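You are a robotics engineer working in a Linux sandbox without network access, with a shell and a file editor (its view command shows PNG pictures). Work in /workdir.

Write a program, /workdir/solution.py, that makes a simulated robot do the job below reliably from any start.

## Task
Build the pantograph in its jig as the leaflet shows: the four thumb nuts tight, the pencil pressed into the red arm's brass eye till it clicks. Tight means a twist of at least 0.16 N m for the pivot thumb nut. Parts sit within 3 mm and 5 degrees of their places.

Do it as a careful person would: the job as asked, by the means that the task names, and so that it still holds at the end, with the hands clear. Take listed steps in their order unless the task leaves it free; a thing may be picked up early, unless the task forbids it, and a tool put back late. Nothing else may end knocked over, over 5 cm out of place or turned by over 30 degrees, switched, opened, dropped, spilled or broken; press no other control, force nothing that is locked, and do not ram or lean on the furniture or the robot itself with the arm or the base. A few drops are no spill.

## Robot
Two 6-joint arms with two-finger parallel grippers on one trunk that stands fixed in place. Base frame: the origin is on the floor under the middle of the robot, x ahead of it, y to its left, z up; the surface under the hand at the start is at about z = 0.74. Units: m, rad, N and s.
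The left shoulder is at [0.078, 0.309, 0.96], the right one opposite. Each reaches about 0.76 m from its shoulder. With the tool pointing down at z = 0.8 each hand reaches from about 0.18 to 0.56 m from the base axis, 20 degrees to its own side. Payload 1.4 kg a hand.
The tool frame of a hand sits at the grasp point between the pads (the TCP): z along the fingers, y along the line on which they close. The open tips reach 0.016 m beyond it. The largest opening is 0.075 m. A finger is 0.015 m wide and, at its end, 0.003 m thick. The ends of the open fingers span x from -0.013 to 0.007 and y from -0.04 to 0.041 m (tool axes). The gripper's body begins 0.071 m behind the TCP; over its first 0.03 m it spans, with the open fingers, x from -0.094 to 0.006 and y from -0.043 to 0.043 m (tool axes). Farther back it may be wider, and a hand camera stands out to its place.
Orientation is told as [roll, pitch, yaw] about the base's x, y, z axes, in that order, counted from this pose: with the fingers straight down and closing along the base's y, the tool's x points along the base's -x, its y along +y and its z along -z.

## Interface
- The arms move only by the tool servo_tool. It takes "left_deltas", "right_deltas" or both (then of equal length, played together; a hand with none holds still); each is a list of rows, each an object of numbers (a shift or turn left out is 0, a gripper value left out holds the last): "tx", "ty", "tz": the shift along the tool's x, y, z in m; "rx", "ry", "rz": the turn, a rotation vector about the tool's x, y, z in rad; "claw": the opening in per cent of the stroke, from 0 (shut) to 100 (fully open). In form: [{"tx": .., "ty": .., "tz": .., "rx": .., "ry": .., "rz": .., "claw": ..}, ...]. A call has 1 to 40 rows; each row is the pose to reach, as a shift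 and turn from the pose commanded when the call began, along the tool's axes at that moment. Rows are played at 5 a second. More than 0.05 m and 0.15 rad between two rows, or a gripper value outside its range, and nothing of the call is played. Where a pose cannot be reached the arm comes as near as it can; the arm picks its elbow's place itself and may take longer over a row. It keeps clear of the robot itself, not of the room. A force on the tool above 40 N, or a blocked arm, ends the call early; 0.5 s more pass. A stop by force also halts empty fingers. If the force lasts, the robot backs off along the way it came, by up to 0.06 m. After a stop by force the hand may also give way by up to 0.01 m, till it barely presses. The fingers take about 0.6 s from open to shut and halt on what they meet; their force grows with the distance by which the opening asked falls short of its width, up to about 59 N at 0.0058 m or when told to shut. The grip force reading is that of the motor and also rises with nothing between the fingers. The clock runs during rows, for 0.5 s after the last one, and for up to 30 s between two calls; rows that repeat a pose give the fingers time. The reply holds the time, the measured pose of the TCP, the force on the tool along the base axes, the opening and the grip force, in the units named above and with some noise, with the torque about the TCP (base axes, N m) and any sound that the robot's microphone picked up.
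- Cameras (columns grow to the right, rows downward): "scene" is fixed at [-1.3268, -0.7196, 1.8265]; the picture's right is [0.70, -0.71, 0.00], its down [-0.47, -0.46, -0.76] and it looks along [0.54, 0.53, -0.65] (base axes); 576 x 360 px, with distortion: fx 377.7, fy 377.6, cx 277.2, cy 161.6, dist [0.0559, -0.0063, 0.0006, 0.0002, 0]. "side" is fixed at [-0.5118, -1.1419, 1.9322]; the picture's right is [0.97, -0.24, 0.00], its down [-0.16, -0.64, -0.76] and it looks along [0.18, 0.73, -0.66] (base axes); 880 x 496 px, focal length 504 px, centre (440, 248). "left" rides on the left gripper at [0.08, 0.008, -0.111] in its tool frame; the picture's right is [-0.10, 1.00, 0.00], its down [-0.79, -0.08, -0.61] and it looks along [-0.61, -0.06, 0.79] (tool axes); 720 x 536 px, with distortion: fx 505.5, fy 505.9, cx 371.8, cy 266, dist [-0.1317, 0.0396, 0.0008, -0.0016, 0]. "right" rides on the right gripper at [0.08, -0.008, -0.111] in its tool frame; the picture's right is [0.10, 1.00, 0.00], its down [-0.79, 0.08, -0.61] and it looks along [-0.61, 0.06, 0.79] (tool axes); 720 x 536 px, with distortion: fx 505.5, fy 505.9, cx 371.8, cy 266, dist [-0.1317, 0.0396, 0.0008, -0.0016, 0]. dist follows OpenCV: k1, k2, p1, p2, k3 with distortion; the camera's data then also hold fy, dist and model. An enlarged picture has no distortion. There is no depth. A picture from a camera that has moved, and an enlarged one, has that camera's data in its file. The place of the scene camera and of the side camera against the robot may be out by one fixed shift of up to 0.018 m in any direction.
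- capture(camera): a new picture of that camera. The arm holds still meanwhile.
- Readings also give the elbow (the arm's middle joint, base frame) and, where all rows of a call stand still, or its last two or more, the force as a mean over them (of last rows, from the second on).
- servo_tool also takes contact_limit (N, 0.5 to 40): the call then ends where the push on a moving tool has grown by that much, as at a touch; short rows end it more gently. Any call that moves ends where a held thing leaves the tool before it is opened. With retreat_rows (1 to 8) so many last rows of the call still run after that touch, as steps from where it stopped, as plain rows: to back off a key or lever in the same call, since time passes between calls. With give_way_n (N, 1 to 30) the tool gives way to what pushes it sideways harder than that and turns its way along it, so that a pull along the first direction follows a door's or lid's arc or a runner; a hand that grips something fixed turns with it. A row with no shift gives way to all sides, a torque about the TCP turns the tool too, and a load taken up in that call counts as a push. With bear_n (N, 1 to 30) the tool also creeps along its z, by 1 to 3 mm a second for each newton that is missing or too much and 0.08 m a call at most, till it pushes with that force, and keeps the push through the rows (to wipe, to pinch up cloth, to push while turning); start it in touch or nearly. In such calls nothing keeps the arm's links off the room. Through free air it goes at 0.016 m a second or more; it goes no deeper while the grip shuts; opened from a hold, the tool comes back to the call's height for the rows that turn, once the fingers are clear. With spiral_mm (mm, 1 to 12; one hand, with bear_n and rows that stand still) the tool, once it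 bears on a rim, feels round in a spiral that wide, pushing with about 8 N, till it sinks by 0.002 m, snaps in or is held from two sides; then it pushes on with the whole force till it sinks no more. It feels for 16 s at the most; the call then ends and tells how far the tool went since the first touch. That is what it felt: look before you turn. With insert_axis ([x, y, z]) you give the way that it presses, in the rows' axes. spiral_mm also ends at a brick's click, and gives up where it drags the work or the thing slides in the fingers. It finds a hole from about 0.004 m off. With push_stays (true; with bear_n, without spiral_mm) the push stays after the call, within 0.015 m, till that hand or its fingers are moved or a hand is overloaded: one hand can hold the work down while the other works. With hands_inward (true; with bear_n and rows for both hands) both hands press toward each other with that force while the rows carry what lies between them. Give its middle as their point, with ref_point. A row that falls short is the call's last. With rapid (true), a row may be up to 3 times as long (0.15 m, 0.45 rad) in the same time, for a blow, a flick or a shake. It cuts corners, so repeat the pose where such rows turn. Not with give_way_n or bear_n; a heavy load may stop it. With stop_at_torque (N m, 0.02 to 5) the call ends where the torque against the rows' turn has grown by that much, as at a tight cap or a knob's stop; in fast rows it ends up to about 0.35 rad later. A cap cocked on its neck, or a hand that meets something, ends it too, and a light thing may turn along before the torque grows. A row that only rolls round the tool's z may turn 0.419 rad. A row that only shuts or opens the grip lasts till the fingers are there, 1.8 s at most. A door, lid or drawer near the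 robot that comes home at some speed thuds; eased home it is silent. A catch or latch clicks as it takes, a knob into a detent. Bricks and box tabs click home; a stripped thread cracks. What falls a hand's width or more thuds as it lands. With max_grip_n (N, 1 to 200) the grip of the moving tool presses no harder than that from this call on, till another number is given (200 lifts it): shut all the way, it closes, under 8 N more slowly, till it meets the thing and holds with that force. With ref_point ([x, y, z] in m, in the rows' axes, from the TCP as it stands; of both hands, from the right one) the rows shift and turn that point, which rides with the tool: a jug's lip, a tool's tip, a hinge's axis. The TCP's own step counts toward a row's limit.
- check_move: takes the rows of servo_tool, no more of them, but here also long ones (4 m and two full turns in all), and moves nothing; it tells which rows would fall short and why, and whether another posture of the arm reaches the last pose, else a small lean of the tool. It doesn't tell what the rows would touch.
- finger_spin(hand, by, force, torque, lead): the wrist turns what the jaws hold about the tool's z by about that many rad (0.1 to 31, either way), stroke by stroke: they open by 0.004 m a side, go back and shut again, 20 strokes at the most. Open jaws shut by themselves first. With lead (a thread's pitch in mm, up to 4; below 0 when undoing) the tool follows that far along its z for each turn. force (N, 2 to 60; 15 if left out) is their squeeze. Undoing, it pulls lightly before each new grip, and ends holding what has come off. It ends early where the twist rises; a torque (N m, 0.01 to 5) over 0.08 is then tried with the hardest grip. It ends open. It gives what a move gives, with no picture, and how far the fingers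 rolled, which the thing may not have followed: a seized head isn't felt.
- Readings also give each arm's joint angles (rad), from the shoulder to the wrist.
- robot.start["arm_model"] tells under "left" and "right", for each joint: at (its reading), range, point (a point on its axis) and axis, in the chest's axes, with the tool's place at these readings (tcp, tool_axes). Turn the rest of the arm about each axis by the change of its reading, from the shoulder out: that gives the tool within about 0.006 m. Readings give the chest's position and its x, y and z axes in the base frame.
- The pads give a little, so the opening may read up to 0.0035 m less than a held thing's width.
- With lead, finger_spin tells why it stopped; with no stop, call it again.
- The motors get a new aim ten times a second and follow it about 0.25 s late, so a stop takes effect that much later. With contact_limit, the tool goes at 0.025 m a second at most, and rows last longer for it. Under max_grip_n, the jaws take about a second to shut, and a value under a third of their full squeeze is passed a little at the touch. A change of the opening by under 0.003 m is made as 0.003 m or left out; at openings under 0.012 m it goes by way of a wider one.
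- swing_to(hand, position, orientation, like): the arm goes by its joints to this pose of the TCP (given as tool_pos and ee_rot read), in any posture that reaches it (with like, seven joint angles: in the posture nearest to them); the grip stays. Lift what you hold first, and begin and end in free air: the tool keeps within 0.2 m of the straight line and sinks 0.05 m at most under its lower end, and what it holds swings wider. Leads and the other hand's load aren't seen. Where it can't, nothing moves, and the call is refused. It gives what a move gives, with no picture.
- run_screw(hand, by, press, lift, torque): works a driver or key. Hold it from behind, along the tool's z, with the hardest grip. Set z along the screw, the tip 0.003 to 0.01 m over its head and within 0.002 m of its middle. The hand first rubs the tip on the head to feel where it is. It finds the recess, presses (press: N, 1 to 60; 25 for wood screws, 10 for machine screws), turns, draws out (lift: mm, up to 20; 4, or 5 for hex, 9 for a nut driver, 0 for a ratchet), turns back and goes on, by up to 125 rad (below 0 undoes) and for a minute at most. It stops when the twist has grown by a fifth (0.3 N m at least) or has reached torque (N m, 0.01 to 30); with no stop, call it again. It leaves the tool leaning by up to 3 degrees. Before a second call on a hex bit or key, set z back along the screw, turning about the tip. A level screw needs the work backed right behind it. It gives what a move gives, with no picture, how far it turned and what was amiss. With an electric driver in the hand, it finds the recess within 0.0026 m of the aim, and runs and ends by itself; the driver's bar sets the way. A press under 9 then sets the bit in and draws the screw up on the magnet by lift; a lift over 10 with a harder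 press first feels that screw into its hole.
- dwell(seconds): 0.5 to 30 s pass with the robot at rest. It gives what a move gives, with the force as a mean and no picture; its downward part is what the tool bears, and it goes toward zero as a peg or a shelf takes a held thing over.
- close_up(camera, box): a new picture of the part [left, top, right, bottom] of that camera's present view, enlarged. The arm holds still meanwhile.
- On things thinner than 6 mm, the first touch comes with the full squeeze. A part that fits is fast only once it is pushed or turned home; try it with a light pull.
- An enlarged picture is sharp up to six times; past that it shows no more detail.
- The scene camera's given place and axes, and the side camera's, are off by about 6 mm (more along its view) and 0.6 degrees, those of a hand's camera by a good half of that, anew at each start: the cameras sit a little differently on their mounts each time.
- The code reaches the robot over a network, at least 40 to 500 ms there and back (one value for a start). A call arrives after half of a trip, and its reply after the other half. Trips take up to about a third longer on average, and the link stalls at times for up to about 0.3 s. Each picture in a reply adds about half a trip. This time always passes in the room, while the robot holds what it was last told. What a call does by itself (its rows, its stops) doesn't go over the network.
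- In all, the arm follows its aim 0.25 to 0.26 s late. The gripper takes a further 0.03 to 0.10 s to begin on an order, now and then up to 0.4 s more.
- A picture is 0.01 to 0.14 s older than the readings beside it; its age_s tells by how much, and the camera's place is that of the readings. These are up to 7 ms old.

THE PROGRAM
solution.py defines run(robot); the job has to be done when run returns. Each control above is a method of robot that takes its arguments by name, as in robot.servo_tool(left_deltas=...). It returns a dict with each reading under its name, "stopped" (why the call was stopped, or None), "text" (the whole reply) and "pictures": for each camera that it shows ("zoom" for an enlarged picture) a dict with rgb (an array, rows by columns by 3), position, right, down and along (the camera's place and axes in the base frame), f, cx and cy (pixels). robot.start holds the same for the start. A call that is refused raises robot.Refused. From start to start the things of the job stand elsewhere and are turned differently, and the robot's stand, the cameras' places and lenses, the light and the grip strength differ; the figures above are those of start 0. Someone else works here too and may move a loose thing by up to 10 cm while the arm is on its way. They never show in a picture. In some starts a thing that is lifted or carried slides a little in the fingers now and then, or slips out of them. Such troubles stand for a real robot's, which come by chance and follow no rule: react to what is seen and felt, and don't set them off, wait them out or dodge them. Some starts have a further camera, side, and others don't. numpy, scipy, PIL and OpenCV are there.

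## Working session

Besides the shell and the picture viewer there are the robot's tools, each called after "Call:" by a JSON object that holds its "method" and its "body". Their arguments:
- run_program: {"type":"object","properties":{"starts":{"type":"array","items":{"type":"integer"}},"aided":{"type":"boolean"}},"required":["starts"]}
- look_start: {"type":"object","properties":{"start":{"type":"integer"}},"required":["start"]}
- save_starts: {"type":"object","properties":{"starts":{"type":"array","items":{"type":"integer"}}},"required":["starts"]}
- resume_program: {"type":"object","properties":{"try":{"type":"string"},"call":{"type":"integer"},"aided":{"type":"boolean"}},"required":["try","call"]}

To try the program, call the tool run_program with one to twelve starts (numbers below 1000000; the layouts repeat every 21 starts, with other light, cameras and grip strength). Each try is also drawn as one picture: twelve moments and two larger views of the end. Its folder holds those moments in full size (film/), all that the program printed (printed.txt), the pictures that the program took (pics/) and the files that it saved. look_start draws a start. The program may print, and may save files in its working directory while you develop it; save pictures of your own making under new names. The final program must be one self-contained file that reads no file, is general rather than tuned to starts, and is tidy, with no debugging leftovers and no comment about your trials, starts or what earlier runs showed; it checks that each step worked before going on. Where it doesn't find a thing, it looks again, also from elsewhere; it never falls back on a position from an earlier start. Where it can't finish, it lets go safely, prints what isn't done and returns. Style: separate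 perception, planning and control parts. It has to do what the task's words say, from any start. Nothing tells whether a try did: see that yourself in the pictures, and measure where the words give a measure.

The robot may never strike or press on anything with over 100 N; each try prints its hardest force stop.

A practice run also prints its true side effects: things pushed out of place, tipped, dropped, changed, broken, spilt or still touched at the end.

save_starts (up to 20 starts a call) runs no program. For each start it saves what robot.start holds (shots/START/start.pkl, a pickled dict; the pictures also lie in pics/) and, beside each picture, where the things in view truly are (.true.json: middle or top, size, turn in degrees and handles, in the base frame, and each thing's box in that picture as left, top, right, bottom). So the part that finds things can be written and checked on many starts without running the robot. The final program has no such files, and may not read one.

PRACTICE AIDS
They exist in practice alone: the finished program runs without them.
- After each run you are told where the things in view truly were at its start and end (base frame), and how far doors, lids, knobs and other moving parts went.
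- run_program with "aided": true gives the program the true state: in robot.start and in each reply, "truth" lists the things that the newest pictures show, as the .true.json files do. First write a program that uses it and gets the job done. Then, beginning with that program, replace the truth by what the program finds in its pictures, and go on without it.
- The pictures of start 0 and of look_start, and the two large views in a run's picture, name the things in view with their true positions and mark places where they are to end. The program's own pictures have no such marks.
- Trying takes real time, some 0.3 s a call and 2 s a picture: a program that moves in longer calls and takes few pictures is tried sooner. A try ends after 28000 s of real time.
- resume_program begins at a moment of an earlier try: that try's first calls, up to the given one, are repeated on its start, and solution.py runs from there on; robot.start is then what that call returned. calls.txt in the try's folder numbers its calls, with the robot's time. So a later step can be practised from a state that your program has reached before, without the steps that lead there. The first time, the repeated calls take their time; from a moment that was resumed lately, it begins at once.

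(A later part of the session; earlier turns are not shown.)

```bash
cd /workdir; cat src/40_parts.py src/45_calibration.py
```

```text
# ----------------------------------------------------------------------------
# Perception: finding loose things by their colours and outlines
# ----------------------------------------------------------------------------

# Limits on the logarithms of a pixel's light, red, blue (each over green) and cyan (blue over red),
# all against the table's. A material may have several sets of limits.
MATERIALS = {
    "black": ({"light": (-9, -0.25), "red": (0.09, 0.38), "blue": (-0.05, 0.4)},
              {"light": (-9, -0.62), "red": (0.01, 0.54), "blue": (-0.22, 0.4), "cyan": (-9, 0.08)}),
    "white": ({"light": (-0.4, 9), "red": (0.1, 0.37), "blue": (-0.04, 0.4)},),
    "steel": ({"light": (-0.6, 9), "red": (0.08, 0.38), "blue": (-0.05, 0.4)},),
    "teal": ({"light": (-9, 0.3), "cyan": (0.075, 0.7), "red": (-0.7, 0.05), "blue": (-0.06, 0.28)},),
    "blue": ({"red": (-0.9, 0.12), "blue": (0.28, 9)},),
    "red": ({"red": (0.6, 9), "blue": (-0.09, 0.4)},),
    "yellow": ({"light": (0, 9), "red": (0.08, 0.5), "blue": (-9, -0.24)},),
    "gold": ({"red": (0.1, 1.0), "blue": (-9, -0.45)}, {"red": (0.08, 0.42), "blue": (-9, -0.27)}),
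    "brown": ({"light": (-9, 0.2), "red": (0.47, 0.85), "blue": (-0.55, -0.08)},),
    "wood": ({"light": (-0.4, 9), "red": (0.15, 0.52), "blue": (-0.27, -0.04)},),
    "table": ({"light": (-0.7, 9), "red": (-0.08, 0.09), "blue": (-0.14, 0.14), "cyan": (-0.2, 0.1)},),
}
USUAL_TABLE = np.array([115, 148, 125])
Finding = namedtuple("Finding", "kind pose score")
Match = namedtuple("Match", "gain cover pose")


def table_colour(picture):
    colours = picture.smooth[::4, ::4][picture.hidden[::4, ::4] == 0]
    red, green, blue = colours.T
    table = colours[(green > 1.1 * red) & (green > 1.02 * blue) & (blue > 0.85 * red) & (green > 50)]
    return np.median(table, 0) if len(table) > 600 else None


class Materials(dict):
    """For each material, how well each pixel fits it: from 0 to 1, and 0 where hidden."""

    def __init__(self, picture, table):
        red, green, blue = np.log((picture.smooth + 4) / (table + 4)).astype(np.float32).transpose(2, 0, 1)
        glare = np.clip((picture.smooth[..., 1] - 215) / 40, 0, 1)
        self.channels = {"light": green, "red": red - green, "blue": (blue - green) * (1 + 0.7 * glare), "cyan": blue - red}
        self.visible = (picture.hidden == 0).astype(np.float32)

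    def __missing__(self, stuff):
        fits = [np.minimum.reduce([np.minimum(self.channels[name] - low, high - self.channels[name])
                                   / (0.25 if name == "light" else 0.06) for name, (low, high) in limits.items()])
                for limits in MATERIALS[stuff]]
        self[stuff] = np.clip(0.5 + np.maximum.reduce(fits), 0, 1) * self.visible
        return self[stuff]


def window(image, low, high):
    """A part of an image, with zeros beyond its border."""
    return cv2.warpAffine(image, np.array([[1.0, 0, -low[0]], [0, 1, -low[1]]]), tuple(map(int, high - low)),
                          flags=cv2.INTER_NEAREST)


def match_outline(picture, materials, shape, T, reach=0, firmness=100):
    """How well a shape covers its materials, at the best shift within reach pixels, and its pose there."""
    pieces = [(piece.stuff, piece.solid.at(T)) for piece in shape.pieces if piece.solid]
    middle = pieces[0][1].middle
    rim = int(np.clip(0.004 * picture.scale(middle), 3, 14))
    at = np.clip(picture.project(apply(T, shape.corners)), -300, 1000)
    low, high = at.min(0).astype(int) - rim - 1, at.max(0).astype(int) + rim + 2
    labels = np.zeros((high - low)[::-1], np.uint8)
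    stuffs = list(dict.fromkeys(stuff for stuff, _ in pieces))
    for stuff, solid in sorted(pieces, key=lambda piece: -norm(piece[1].middle - picture.eye)):
        outline = cv2.convexHull(((picture.project(solid.corners) - low) * 4).round().astype(np.int32))
        cv2.fillConvexPoly(labels, outline, 1 + stuffs.index(stuff), shift=2)
    gain = 0
    ground = np.maximum(*(window(materials[stuff], low - reach, high + reach) for stuff in ("table", "wood")))
    for label, stuff in enumerate(stuffs, 1):
        inside = (labels == label).astype(np.float32)
        around = cv2.dilate(inside, np.ones((2 * rim + 1, 2 * rim + 1), np.uint8)) * (labels == 0)
        image = window(materials[stuff], low - reach, high + reach)
        gain += (cv2.matchTemplate(image, inside - 0.4 * around, cv2.TM_CCORR)
                 - 0.5 * cv2.matchTemplate(ground * (1 - image), inside, cv2.TM_CCORR))
    _, best, _, place = cv2.minMaxLoc(gain)
    point = picture.nearest(picture.project(middle) + place - reach, middle, firmness)
    return Match(best, best / (1 + np.count_nonzero(labels)), shifted(T, point - middle))


def surrounded(picture, materials, centre, radius, stuff):
    """The share of a material on a visible circle of pixels."""
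    pixels = centre + radius * ring_edges(0, 1, 48).point[:, :2]
    shown = picture.shows(pixels)
    return picture.sample(materials[stuff], pixels)[shown].sum() / max(shown.sum(), 20)


@functools.cache
def resting_poses(kind):
    """The ways in which a thing may rest on a floor at z = 0, with its main piece over the origin."""
    steps = np.arange(24) * np.pi / 12
    turns = [rz(a) for a in steps[:{"thumb nut": 1, "pencil": 0, "post holder": 12}.get(kind, 6)]]
    tilts = {"pivot post": (1.57, 1.05), "tracer post": (1.57, 1.05), "anchor block": (1.57,), "pencil": (1.75, 1.35)}
    turns += [rz(a) @ ry(tilt) for a in steps for tilt in tilts.get(kind, ())]
    shape = SHAPES[kind]
    return [pose(-R @ shape.solids[0].middle * (1, 1, 0) - Z * (shape.corners @ R[2]).min(), R) for R in turns]


def in_own_axes(T, shift, turn, about):
    """The covariance of T's twist, from deviations in the base's axes at one of its points."""
    carry = adjoint(inv(T) @ pose(apply(T, about)))
    return carry @ spread(shift, turn) @ carry.T


def refine(picture, shape, T, reach, tilt, shift=0.01, rise=0.0004):
    covariance = in_own_axes(T, (shift, shift, rise), (tilt, tilt, 0.2), shape.solids[0].middle)
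    return fit_edges([(picture, shape.edges)], T, covariance, narrowing(reach, 3 * shape.roughness * picture.scale(T[:3, 3])))


def blobs(mask):
    mask = cv2.morphologyEx(mask.astype(np.uint8), cv2.MORPH_OPEN, np.ones((3, 3), np.uint8))
    count, labels, stats, centres = cv2.connectedComponentsWithStats(mask)
    return [(labels == k, stats[k], centres[k]) for k in np.argsort(-stats[:, 4])[:40] if k and stats[k, 4] > 40]


def rate(picture, materials, kind, fit):
    """How much a fitted pose explains, and how far it can be believed."""
    shape = SHAPES[kind]
    shown = picture.shows(picture.project(apply(fit.pose, shape.corners))).mean()
    rare = 0.3 < fit.pose[2, 2] < 0.9 or (kind == "anchor block" and fit.pose[2, 2] < 0.9)
    match = match_outline(picture, materials, shape, fit.pose, 1)
    return (match.gain * (0.5 + fit.support) * (0.85 if rare else 1),
            Finding(kind, fit.pose, min(0.6 * match.cover + 0.4 * fit.support * shown, 0.25 + fit.support)))


def best_pose(picture, materials, kind, pixel, floor, reach):
    """Tries all ways of resting for a thing whose main piece shows near a pixel."""
    shape, matches = SHAPES[kind], []
    for rest in resting_poses(kind):
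        point = picture.on_level(pixel, floor + apply(rest, shape.solids[0].middle)[2])[0]
        matches.append(match_outline(picture, materials, shape, shifted(rest, (*point[:2], floor)), reach))
    matches.sort(key=lambda match: -match.gain)
    if matches[0].cover < 0.3:
        return None
    tried = matches[:2]
    for tilted in (lambda T: T[2, 2] > 0.9, lambda T: abs(T[2, 2]) < 0.3):
        tried += [m for m in matches[2:] if tilted(m.pose) and m.gain > 0.75 * matches[0].gain][:1]
    scale = picture.scale(matches[0].pose[:3, 3])
    fits = [refine(picture, shape, m.pose, max(3, 0.0025 * scale), tilt=0.02 if m.pose[2, 2] > 0.9 else 0.08) for m in tried]
    return max((rate(picture, materials, kind, fit) for fit in fits), key=lambda rated: rated[0])[1]


def find_compact(picture, materials, kind, floor_at, known=()):
    """Finds things of a kind that is about as long as wide. floor_at maps a pixel to the floor under it."""
    shape, found = SHAPES[kind], []
    main = shape.solids[0]
    explained = np.zeros_like(picture.hidden)
    for solid in known:
        picture.paint(explained, solid.corners, 2)
    for _ in range(3):
        before = len(found)
        for _, (_, _, width, height, area), centre in blobs((materials[shape.pieces[0].stuff] > 0.5) & (explained == 0)):
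            floor, ground = floor_at(centre)
            size = picture.scale(picture.on_level(centre, floor)[0]) * main.radius
            if not 0.4 < area / size ** 2 < 9 or max(width, height) > 8 * size:
                continue
            ground = "brown" if kind == "pencil in stand" else ground
            if ground is None or surrounded(picture, materials, centre, max(width, height) / 2 + 0.3 * size, ground) < 0.2:
                continue
            reach = int(max(0.5 * size, max(width, height) / 2 - 0.5 * size))
            finding = best_pose(picture, materials, kind, centre, floor, reach)
            if finding and finding.score > 0.6:
                found.append(finding)
                picture.paint(explained, apply(finding.pose, shape.corners), 3)
        if len(found) == before:
            break
    return found


def find_bars(picture, materials, kind, top):
    """Finds the arms of a kind whose top faces lie about at a given height."""
    shape, found = SHAPES[kind], []
    stuff, half = materials[shape.pieces[0].stuff], shape.pieces[0].half[0]
    for mask, _, _ in blobs(stuff > 0.5)[:4]:
        points = picture.on_level(np.argwhere(mask)[::7, ::-1], top - 0.001)
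        middle = np.median(points, 0)
        for _ in range(3):
            _, sizes, axes = np.linalg.svd(points - points.mean(0), full_matrices=False)
            aside = abs((points - middle) @ axes[1])
            points, middle = points[aside <= max(0.013, np.median(aside))], points.mean(0)
        length, width = sizes[:2] / np.sqrt(len(points))
        if length < 0.014 or not 0.003 < width < 0.009:
            continue
        axis = -axes[0] * np.sign(axes[0, 0])
        along = np.arange(-0.35, 0.35, 0.002)
        pixels = picture.project(middle + axis * along[:, None, None] + axes[1] * np.array([-0.0055, 0.0055])[:, None])
        profile = (2 * picture.sample(stuff, pixels).max(1) - 1) * picture.shows(pixels).all(1)
        apart = abs(along - along[:, None])
        score = (np.where(apart < half, 1, -1.0 * (apart < half + 0.02)) * profile).sum(1)
        best = score.argmax()
        if (score > score[best] - 1.5).sum() > 8 or score[best] < 22:
            continue
        T = pose((middle + axis * along[best]) * (1, 1, 0) + Z * (top - ARM_THICKNESS), rz(heading(axis)))
        fit = refine(picture, shape, T, 0.003 * picture.scale(middle), tilt=0.01)
        if fit.support > 0.7:
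            T = fit.pose
            if kind == "pencil arm":
                ends = apply(T, [[(side * PITCH, y, ARM_THICKNESS) for y in (-0.006, 0.006)] for side in (1, -1)])
                red = (2 * picture.sample(stuff, picture.project(ends)).mean(1) - 1) * picture.shows(picture.project(ends)).all(1)
                T = T @ pose(R=rz(np.pi * (red[0] > red[1] + 0.5)))
            found.append(Finding(kind, T, fit.support * min(1.0, 0.5 + score[best] * 0.0006 / half)))
    return found


def find_things(picture, materials, floor_at, kinds, ignored=()):
    """Finds things of some kinds. Large ones come first, as their colours also fit smaller ones."""
    found = []
    for kind in BARS + ("post holder", "pencil in stand", "anchor block", "tracer post", "pivot post", "thumb nut", "pencil"):
        if kind in kinds or kind == "anchor arm":
            known = [solid for finding in found for solid in SHAPES[finding.kind].at(finding.pose)
                     if finding.kind != "post holder"] + list(ignored)
            found += (find_bars(picture, materials, kind, REST_TOP + ARM_THICKNESS) if kind in BARS
                      else find_compact(picture, materials, kind, floor_at, known))
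    return found
# ----------------------------------------------------------------------------
# Perception: where a hand truly is. A Kalman filter learns from the pictures how each
# arm differs from its readings.
# ----------------------------------------------------------------------------

PLAY = np.array([3.7, 1, 1, 1, 2, 1.4]) / 1000
WORK_POINT = np.array([0.42, 0, 0.8])


class Calibration:
    """Joint offsets, flex under weight, gear play, base and camera poses, and a local remainder."""
    OFFSET, FLEX, SLACK, BASE, CAMERA, LOCAL = (slice(6 * k, 6 * k + 6) for k in range(6))
    LOCAL_SPREAD = spread(0.0015, 0.0025)

    def __init__(self, chain, mount):
        self.chain, self.mount = chain, mount
        self.x = np.zeros(36)
        self.x[self.FLEX] = np.array([0, 0.6, 0.3, 3, 3, 0]) / 1000
        self.x[self.SLACK] = np.array([3.7, 0.9, 0, 0, 2, 1.4]) / 1000
        self.P = np.diag(np.r_[15, 25, 25, 55, 40, 55, 0.1, 0.6, 1.5, 4, 4, 0.1, 0.8, 0.5, 0.5, 0.7, 0.7, 0.5,
                               40, 40, 8, 7, 7, 50, 3, 3, 3, 6, 6, 6, np.zeros(6)] ** 2) / 1e6
        self.P[self.LOCAL, self.LOCAL] = self.LOCAL_SPREAD
        self.last = self.last_fix = None

    def base(self, x):
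        return pose(WORK_POINT) @ from_twist(x[self.BASE]) @ pose(-WORK_POINT)

    def tool(self, q, slack, x=None, weight=None):
        x = self.x if x is None else x
        weight = self.chain.weight(q) if weight is None else weight
        T = self.base(x) @ self.chain.tool(q + x[self.OFFSET] + x[self.FLEX] * weight + x[self.SLACK] * slack)
        return pose(T[:3, 3] + x[self.LOCAL][:3], rot(x[self.LOCAL][3:]) @ T[:3, :3])

    def camera(self, q, slack, x=None, weight=None):
        x = self.x if x is None else x
        return self.tool(q, slack, x, weight) @ self.mount @ from_twist(x[self.CAMERA])

    def motors(self, T):
        """The readings at which the tool stands at T, with the gear play centred; T may hold many poses."""
        x, T = self.x, np.array(T)
        T[..., :3, 3] -= x[self.LOCAL][:3]
        T[..., :3, :3] = rot(-x[self.LOCAL][3:]) @ T[..., :3, :3]
        q = self.chain.joints(inv(self.base(x)) @ T) - x[self.OFFSET]
        if q.ndim > 1:
            return q - x[self.FLEX] * (0, 10, 5.5, 0.4, 0, 0)
        return q - x[self.FLEX] * self.chain.weight(q - x[self.FLEX] * self.chain.weight(q))

    def drift(self, q):
        """Forgets the local remainder by as much as the hand has moved."""
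        T = self.chain.tool(q)
        step = to_twist(inv(T if self.last is None else self.last) @ T)
        keep = np.exp(-0.03 - (norm(step[:3]) + 0.15 * norm(step[3:])) / 0.4)
        self.last = T
        scale = np.ones(36)
        scale[self.LOCAL] = keep
        self.x, self.P = self.x * scale, self.P * np.outer(scale, scale)
        self.P[self.LOCAL, self.LOCAL] += (1 - keep ** 2) * self.LOCAL_SPREAD

    def sensitivity(self, q, slack, body):
        """How a body's apparent pose, in its own axes, changes with each parameter."""
        weight = self.chain.weight(q)
        seen = inv(self.camera(q, slack, self.x, weight)) @ body
        columns = [inv(body) @ self.camera(q, slack, self.x + 1e-6 * d, weight) @ seen for d in np.eye(36)]
        return -1e6 * np.array([(T[0, 3], T[1, 3], T[2, 3], T[2, 1], T[0, 2], T[1, 0]) for T in columns]).T

    def doubt(self, H):
        return H @ self.P @ H.T

    def learn(self, H, covariance, miss, information):
        """Takes in a fit that was made with the prior covariance and ended miss away from the prior."""
        stiffness = np.linalg.inv(covariance)
        gain = self.P @ H.T @ stiffness
        self.x = self.x + gain @ miss
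        self.P = self.P - gain @ (covariance - np.linalg.inv(stiffness + information)) @ gain.T
        self.P = (self.P + self.P.T) / 2

    def observe(self, H, miss, noise):
        gain = self.P @ H.T @ np.linalg.inv(self.doubt(H) + noise)
        self.x, self.P = self.x + gain @ miss, self.P - gain @ H @ self.P
        self.P = (self.P + self.P.T) / 2
```

```bash
cd /workdir; cat src/50_scene.py src/60_terrain.py src/62_grasps.py
```

```text
# ----------------------------------------------------------------------------
# Perception: the scene as it is known, kept up to date from the hand cameras
# ----------------------------------------------------------------------------

class Thing:
    def __init__(self, kind, T, score=1.0):
        self.kind, self.pose, self.score = kind, T, score
        self.seat = None

    @property
    def shape(self):
        return SHAPES[self.kind]

    @property
    def solids(self):
        return self.shape.at(self.pose)

    @property
    def middle(self):
        return self.solids[0].middle

    def matches(self, finding):
        apart = apply(inv(self.pose), apply(finding.pose, self.shape.solids[0].middle)) - self.shape.solids[0].middle
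        return finding.kind == self.kind and norm(apart * ((0.1, 1, 1) if self.kind in BARS else 1)) < 0.016


def pixel_doubt(picture, T, covariance, points):
    """How far, in pixels, the visible points of a body may lie from where they are expected."""
    at = picture.project(apply(T, points))
    J = np.stack([picture.project(apply(T @ from_twist(d * 1e-5), points)) - at for d in np.eye(6)], -1) / 1e-5
    variance = np.einsum("nak,kl,nal->n", J, covariance, J)[picture.shows(at)]
    return float(np.sqrt(np.percentile(variance, 80))) if len(variance) else 0.0


class Scene:
    GRID = np.stack(np.meshgrid(np.arange(-0.348, 0.65, 0.004), np.arange(-0.748, 0.95, 0.004), -JIG_THICKNESS,
                                indexing="ij"), -1)[:, :, 0]

    def __init__(self):
        self.jig = None
        self.things = []
        self.table_colours = {}
        self.seen_table, self.seen_white = np.zeros((2, *self.GRID.shape[:2]), bool)

    def loose(self, *kinds):
        return sorted((thing for thing in self.things if thing.kind in kinds and thing.seat is None),
                      key=lambda thing: -thing.score)

    def seated(self, seat):
        return next((thing for thing in self.things if thing.seat == seat), None)

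    def on_board(self, point):
        place = apply(inv(self.jig), point)[:2]
        return bool((BOARD[0, :2] < place).all() and (place < BOARD[2, :2]).all())

    def fixtures(self):
        """The jig, its prop, and the rails under the arms that lie on their rest."""
        solids = SHAPES["board"].at(self.jig @ pose(BOARD.mean(0))) + SHAPES["prop"].at(self.jig @ PROP)
        for thing in self.loose(*BARS):
            if not self.on_board(thing.middle):
                solids += [SHAPES["rail"].solids[0].at(thing.pose @ pose(X * x)) for x in (-0.045, 0.045)]
        return solids

    def paper(self):
        """The cells of the table that the leaflet covers."""
        covered = self.seen_white & ~self.seen_table & (self.GRID[..., 0] > BOARD[2, 0] + 0.02)
        covered = cv2.morphologyEx(covered.astype(np.uint8), cv2.MORPH_CLOSE, np.ones((15, 15), np.uint8))
        return cv2.morphologyEx(covered * ~self.seen_table, cv2.MORPH_OPEN, np.ones((13, 13), np.uint8)) > 0

    def view(self, arm, data):
        """A picture from where the camera truly is, with the gripper masked."""
        arm.calibration.drift(arm.q)
        picture, tool = Picture(data, arm.calibration.camera(arm.q, arm.slack)), arm.pose
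        if arm.held:
            arm.held.pose = tool @ arm.hold
        return picture.without([solid.at(tool) for solid in fingers(arm.opening) + [RAIL]], picture.f[0] / 100)

    def materials(self, arm, picture):
        colour = table_colour(picture) if picture.dist.any() or arm.name not in self.table_colours else None
        if colour is not None:
            self.table_colours[arm.name] = colour
        return Materials(picture, self.table_colours.get(arm.name, USUAL_TABLE))

    def locate_hand(self, arm, picture):
        """Corrects the arm's calibration, and the picture's pose, by the jig's edges."""
        calibration, found = arm.calibration, None
        edges = jig_edges([thing.seat for thing in self.things])
        if self.jig is None:
            found = detect_jig(picture)
            if found is None:
                return False
            self.jig = pose([*found.pose[:2, 3], TABLE + JIG_THICKNESS], rz(heading(found.pose[:, 0])))
        H = calibration.sensitivity(arm.q, arm.slack, self.jig)
        covariance = calibration.doubt(H) + spread(0.0001, 0.0003)
        reach, guess = 2.5 * pixel_doubt(picture, self.jig, covariance, edges.point), self.jig
        if found or calibration.last_fix is None or reach > picture.f[0] / 12:
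            found = found or detect_jig(picture)
            if found is None:
                return False
            reach, guess = 4, found.pose
        hiding = [solid for thing in self.things for solid in thing.solids] + SHAPES["prop"].at(self.jig @ PROP)
        fit = fit_edges([(picture.without(hiding, picture.f[0] / 120), lambda eye: edges)], guess, covariance,
                        narrowing(max(reach, picture.f[0] / 80)), self.jig)
        if fit.support < 0.6 or fit.count < 25:
            return False
        calibration.learn(H, covariance, to_twist(inv(self.jig) @ fit.pose), fit.information)
        calibration.last_fix = fit
        picture.pose = self.jig @ inv(fit.pose) @ picture.pose
        return True

    def floor_at(self, picture, pixel):
        """The height and the material of what a small thing at a pixel would stand on."""
        point = picture.on_level(pixel, self.jig[2, 3] + 0.012)[0]
        place = apply(inv(self.jig), point)[:2]
        if self.on_board(point):
            return self.jig[2, 3], "wood"
        return TABLE, "table" if (WORK_AREA[0] < place).all() and (place < WORK_AREA[1]).all() else None

    def search(self, arm, picture, kinds):
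        """Takes in the things of some kinds that a picture shows, and returns them. Drops those that have gone."""
        materials = self.materials(arm, picture)
        built = [solid for thing in self.things if thing.seat or thing is arm.held for solid in thing.solids]
        found = find_things(picture, materials, lambda pixel: self.floor_at(picture, pixel), kinds,
                            built + SHAPES["prop"].at(self.jig @ PROP))
        found, seen = [self.sunk(picture, finding) for finding in found], []
        for thing in self.loose(*kinds):
            if thing is not arm.held and not any(map(thing.matches, found)) and self.has_gone(thing, picture, materials):
                self.things.remove(thing)
        for finding in found:
            distance = norm(finding.pose[:3, 3] - picture.eye)
            score = finding.score - 0.3 * distance
            if distance > 0.5:
                continue
            known = next((thing for thing in self.things if thing.matches(finding)), None)
            if known is None:
                known = Thing(finding.kind, finding.pose, score)
                self.things.append(known)
            if known.seat is None and known is not arm.held and score > known.score - 0.03:
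                known.pose, known.score = finding.pose, score
                seen.append(known)
        pixels = picture.project(apply(self.jig, self.GRID))
        shown = picture.shows(pixels)
        self.seen_table |= shown & (picture.sample(materials["table"], pixels) > 0.9)
        self.seen_white |= shown & (picture.sample(materials["white"], pixels) > 0.6)
        return seen

    def sunk(self, picture, finding):
        """A post that seems to stand over a socket stands lower, with its foot in it or, if square to it, its block."""
        if finding.kind not in POSTS or finding.pose[2, 2] < 0.9:
            return finding
        middle = apply(finding.pose, SHAPES[finding.kind].solids[0].middle)
        square_on = abs(wrap(heading((inv(self.jig) @ finding.pose)[:, 0]), np.pi / 2)) < 0.1
        point = picture.on_level(picture.project(middle), middle[2] - (0.016 if square_on else 0.008))[0]
        sockets = apply(self.jig, [SEAT[seat] for seat in POST_SEATS])
        if abs(sockets - point)[:, :2].max(1).min() > 0.007:
            return finding
        return finding._replace(pose=shifted(finding.pose, point - middle))

    def has_gone(self, thing, picture, materials):
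        others = [solid for other in self.things if other is not thing for solid in other.solids]
        if picture.without(blockers=others).sees(apply(thing.pose, thing.shape.skin)).mean() < 0.8:
            return False
        reach = int(0.005 * picture.scale(thing.middle))
        return match_outline(picture, materials, thing.shape, thing.pose, reach).cover < 0.3

    def measure(self, picture, materials, thing):
        """Fits a loose thing near where it is known, as this camera sees it. None if it is hidden."""
        others = [solid for other in self.things if other is not thing for solid in other.solids]
        picture, scale = picture.without(blockers=others + self.fixtures()[:1]), picture.scale(thing.middle)
        if picture.sees(apply(thing.pose, thing.shape.skin)).mean() < (0.1 if thing.kind in BARS else 0.35):
            return None
        if thing.kind in BARS:
            return refine(picture, thing.shape, thing.pose, 0.005 * scale, 0.01, rise=0.002)
        match = match_outline(picture, materials, thing.shape, thing.pose, int(0.012 * scale), firmness=2)
        return max((refine(picture, thing.shape, T, 0.002 * scale, 0.04, 0.003, 0.002) for T in (match.pose, thing.pose)),
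                   key=lambda fit: fit.support * fit.count ** 0.5)

    def doubt(self, thing):
        """A thing that is missed again and again is dropped."""
        thing.score -= 0.15
        if thing.score < 0.25 and thing in self.things:
            self.things.remove(thing)

    def measure_seated(self, picture, thing, place):
        """Fits a thing in its place, at the height at which it fits best."""
        others = [solid for other in self.things if other is not thing and other.seat for solid in other.solids]
        picture = picture.without(blockers=others + self.fixtures()[:1])
        scale, fits = picture.scale(place[:3, 3]), []
        for rise in (0, 0.003, 0.006, 0.009, 0.014):
            T = shifted(place, Z * rise)
            slant = 0.01 if thing.kind in BARS else 0.03
            covariance = in_own_axes(T, (0.0007, 0.0007, 0.002), slant, thing.shape.middle)
            fits.append(fit_edges([(picture, thing.shape.edges)], T, covariance,
                                  narrowing(max(0.0025 * scale, 5), 3 * thing.shape.roughness * scale)))
        return max(fits, key=lambda fit: fit.support * min(fit.count, 30))


def tool_picture(arm, data):
    """A picture in the tool's frame."""
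    calibration = arm.calibration
    return Picture(data, calibration.mount @ from_twist(calibration.x[Calibration.CAMERA])).without([RAIL])


def locate_fingers(arm, pictures):
    """Corrects the camera's mount by the fingers' edges in pairs of a picture and the opening."""
    views = [(tool_picture(arm, data), lambda eye, edges=finger_edges(opening): edges) for data, opening in pictures]
    H = np.zeros((6, 36))
    H[:, Calibration.CAMERA] = -adjoint(views[0][0].pose)
    covariance = arm.calibration.doubt(H) + spread(0.0001, 0.0003)
    fit = fit_edges(views, np.eye(4), covariance, (24, 16, 12, 8, 5, 3, 2, 2), noise=0.8)
    if fit.support > 0.6:
        arm.calibration.learn(H, covariance, to_twist(fit.pose), fit.information)
    return fit.support > 0.6


def locate_held(arm, data):
    """Fits the held thing's pose in the tool's frame. It can slide and swing between the pads, and a round one can roll."""
    shape, hold, grasp = arm.held.shape, arm.hold, arm.grasp
    picture = tool_picture(arm, data).without(blockers=fingers(grasp.width + 0.0008))
    pad = apply(hold, grasp.point)
    across = hold[:3, 0] if arm.held.kind in BARS else unit(np.cross(Y, pad - picture.eye))
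    scale = picture.scale(hold[:3, 3])

    def fit_from(slide, swing, shift, turn):
        covariance = in_own_axes(hold, (shift, 0.0004, shift), (0.008, turn, 0.008), grasp.point)
        covariance[5, 5] += (0.12 * grasp.round * (len(symmetries_of(arm.held.kind)) == 4)) ** 2
        guess = shifted(turned(hold, Y * swing, pad), across * slide)
        return fit_edges([(picture, shape.edges)], guess, covariance, narrowing(0.004 * scale, 3 * shape.roughness * scale), hold)

    near = fit_from(0, 0, 0.0015, 0.05)
    swings = (0,) if near.support > 0.7 else (0, -0.2, 0.2, -0.4, 0.4)
    far = max((fit_from(slide, swing, 0.004, 0.2) for slide in np.linspace(-0.01, 0.01, 5) for swing in swings),
              key=lambda fit: fit.support * fit.count ** 0.5)
    return far if far.support * far.count ** 0.5 > 1.06 * near.support * near.count ** 0.5 else near

# ----------------------------------------------------------------------------
# Planning: the room that the hand has over the table
# ----------------------------------------------------------------------------

MARGINS = (0.001, 0.003, 0.006, 0.012, 0.02)


FINGER_SKINS = [skin(solid, spacing) for solid, spacing in zip(FINGER_SOLIDS[1], (0.004, 0.009))]
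BODY_SKIN = np.vstack([skin(PALM, 0.013), skin(WRIST, 0.025), skin(CAMERA_BODY, 0.009)])


def hand_points(opening):
    """Points on the fingertips, and on the rest of the hand."""
    tips, roots = (np.vstack([(points + Y * opening / 2) * (1, side, 1) for side in (-1, 1)]) for points in FINGER_SKINS)
    return tips, np.vstack([roots, BODY_SKIN])


class Terrain:
    """The height of all that stands on the table, also widened by each of the margins."""
    CELL = 0.002
    ORIGIN = np.array([-0.35, -0.75])
    SIZE = (500, 850)

    def __init__(self, scene, without=None):
        self.to_jig = inv(scene.jig)
        self.height = np.full(self.SIZE, TABLE, np.float32)
        self.height[:, int((WORK_AREA[1, 1] - self.ORIGIN[1]) / self.CELL):] = TABLE + CLUTTER_HEIGHT
        paper = cv2.resize(scene.paper().astype(np.uint8), self.SIZE[::-1], interpolation=cv2.INTER_NEAREST)
        self.height = np.maximum(self.height, TABLE + np.minimum(cv2.distanceTransform(paper, cv2.DIST_L2, 3) * 0.006, 0.3))
        for solid in scene.fixtures() + [s for thing in scene.things if thing is not without for s in thing.solids]:
            outline = cv2.convexHull((self.cells(solid.corners)[:, ::-1] * 8).round().astype(np.int32))
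            mask = cv2.fillConvexPoly(np.zeros(self.SIZE, np.uint8), outline, 1, shift=3) > 0
            self.height[mask] = np.maximum(self.height[mask], solid.corners[:, 2].max())
        self.widened = np.stack([cv2.dilate(self.height, cv2.getStructuringElement(
            cv2.MORPH_ELLIPSE, (2 * int(margin / self.CELL) + 1,) * 2)).ravel() for margin in MARGINS], 1)

    def cells(self, points):
        return (points @ self.to_jig[:2, :3].T + self.to_jig[:2, 3] - self.ORIGIN) / self.CELL

    def over(self, points):
        """How high points are over the terrain, for each margin."""
        cells = np.clip(self.cells(points) + 0.5, 0, np.subtract(self.SIZE, 1)).astype(int)
        return points[..., 2:] - self.widened[cells[..., 0] * self.SIZE[1] + cells[..., 1]]

    def rested(self, shape, T):
        """T, raised out of what it lies on."""
        points = apply(T, shape.skin)
        sunk = -self.over(points[points[:, 2] < points[:, 2].min() + 0.002])[:, 0]
        return shifted(T, Z * sunk[sunk < 0.006].max(initial=0))

    def crowding(self, tools, opening):
        """The cost of the hand's nearness to things at many poses; infinite where it would touch."""
        tips, body = hand_points(opening)
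        costs = []
        for batch in np.array_split(tools, len(tools) // 200 + 1):
            tip_room, body_room = (self.over(np.einsum("nab,pb->npa", batch[:, :3, :3], points) + batch[:, None, :3, 3]).min(1)
                                   for points in (tips, body))
            costs.append((tip_room[:, :4] < (0.0005, 0.001, 0.0015, 0.002)) @ (1e6, 1.5, 0.6, 0.2)
                         + (body_room[:, 1:] < (0.002, 0.005, 0.008, 0.012)) @ (1e6, 2.0, 0.6, 0.2))
        costs = np.concatenate(costs)
        return np.where(costs < 1e5, costs, np.inf)

# ----------------------------------------------------------------------------
# Planning: how each part may be held
# ----------------------------------------------------------------------------

Grasp = namedtuple("Grasp", "tool point width round cost rough", defaults=[False])
TIP_OUTLINE = np.array([(7.3, 12.8), (-7, 15), (-31, -16), (7.5, -16)]) / 1000
WHEEL_DEPTH = 0.005
LEANS = np.radians([-42, -32, -20, -10, 0, 10, 20, 28, 35, 41, 46, 50, 54, 58, 62, 65, 68, 71])


def pad_point(lean, depth):
    """The middle of a leaning pad, at a given height over its lowest corner."""
    height = TIP_OUTLINE @ (np.sin(lean), np.cos(lean))
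    height = height.max() - height - depth
    ends = [a + (b - a) * p / (p - q) for a, b, p, q in zip(TIP_OUTLINE, np.roll(TIP_OUTLINE, 1, 0), height, np.roll(height, 1))
            if p * q < 0]
    tip = TIP_OUTLINE[:2].mean(0)
    x, z = np.mean([tip + (end - tip) * min(1, 0.02 / norm(end - tip)) for end in ends], 0)
    return np.array([x, 0, z])


def grasps_at(point, width, depth, is_round, yaws=(0,), cost=0.0, lying=0):
    """Grasps at a point of a part, for all leans. lying is 1 or -1 for the two ways along a part on its side."""
    point = np.array(point, float)
    found = []
    for yaw, lean in itertools.product(yaws, LEANS):
        R = tool_turn(yaw, lean + lying * np.pi / 2)
        found.append(Grasp(pose(point - R @ pad_point(lean, depth), R), point, width, is_round, cost))
    return found


def pad_tool(point, lean, yaw, depth):
    """The tool's pose with the middle of its pads at a point, and their lowest corner a given depth under it."""
    R = tool_turn(yaw, lean)
    return pose(point - R @ pad_point(lean, depth), R)


def pinches(points, tips):
    """For places of the TCP, how the pads would close on points; all is in the tool's axes.

    Tells the middle and the width of what they catch, and how far off they may be and still find it about as wide.
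    """
    planes = ConvexHull(TIP_OUTLINE).equations
    outside = (points[:, ::2] @ planes[:, :2].T + planes[:, 2] - (tips[:, ::2] @ planes[:, :2].T)[:, None]).max(2)
    widest, *cores = (np.array([np.where(outside < edge, side * points[:, 1], -9).max(1) for side in (1, -1)])
                      for edge in (0.002, -0.002, -0.003, -0.004, -0.005))
    leeway = sum((core > -9).all(0) & (widest - core < 0.003).all(0) for core in cores)
    return (widest[0] - widest[1]) / 2, widest.sum(0), leeway


@functools.cache
def grasps_of(kind):
    quarter = np.arange(6) * np.pi / 12
    if kind in POSTS:
        return (grasps_at(Z * 0.045, 0.006, 0.009, True, quarter, 0.6) + grasps_at(Z * 0.026, 0.018, 0.005, False)
                + sum((grasps_at(Z * 0.046, 0.006, 0.006, True, cost=2, lying=way)
                       + grasps_at(Z * 0.025, 0.018, 0.005, False, cost=0.2, lying=way)
                       + grasps_at(Z * 0.019, 0.018, 0.005, False, lying=way) for way in (-1, 1)), []))
    if kind == "anchor block":
        return (grasps_at(Z * 0.04, 0.006, 0.007, True, quarter, 1) + grasps_at(Z * 0.026, 0.032, 0.005, False)
                + sum((grasps_at(Z * 0.039, 0.006, 0.006, True, cost=2, lying=way)
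                       + grasps_at(Z * 0.025, 0.032, 0.005, False, lying=way) for way in (-1, 1)), []))
    if kind == "thumb nut":
        return grasps_at(Z * WHEEL, NUT_WIDTH, WHEEL_DEPTH, True)
    if kind in BARS:
        # The camera should look steeply down on one hole, a little behind the fingers.
        offsets = {-0.028: 0, -0.04: 0.4, 0.02: 4} if kind == "link arm" else {0.03: 0, 0.042: 0.2, -0.098: 2.5, -0.035: 4}
        return sum((grasps_at((way * x, 0, z), 0.018, depth, False, (np.arccos(way),), cost + shallow)
                    for way in (1, -1) for x, cost in offsets.items()
                    for z, depth, shallow in ((0.003, 0.006, 0), (0.004, 0.003, 1.5))), [])
    return (grasps_at(Z * 0.067, 0.008, 0.008, True)
            + sum((grasps_at(Z * 0.066, 0.008, 0.004, True, cost=0.5, lying=way)
                   + grasps_at(Z * 0.047, 0.016, 0.005, True, lying=way) for way in (-1, 1)), []))


@functools.cache
def symmetries_of(kind):
    """The turns about its own axis that leave a part as it is."""
    count = 1 if kind in BARS else 4 if kind in POSTS + ("anchor block",) else 24
    return np.array([pose(R=rz(2 * np.pi * k / count)) for k in range(count)])


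def nearest_alike(kind, T, other):
    """Of the poses in which a part looks as at T, the nearest to another."""
    alike = T @ symmetries_of(kind)
    return alike[np.einsum("nab,ab->n", alike[:, :3, :3], other[:3, :3]).argmax()]
```

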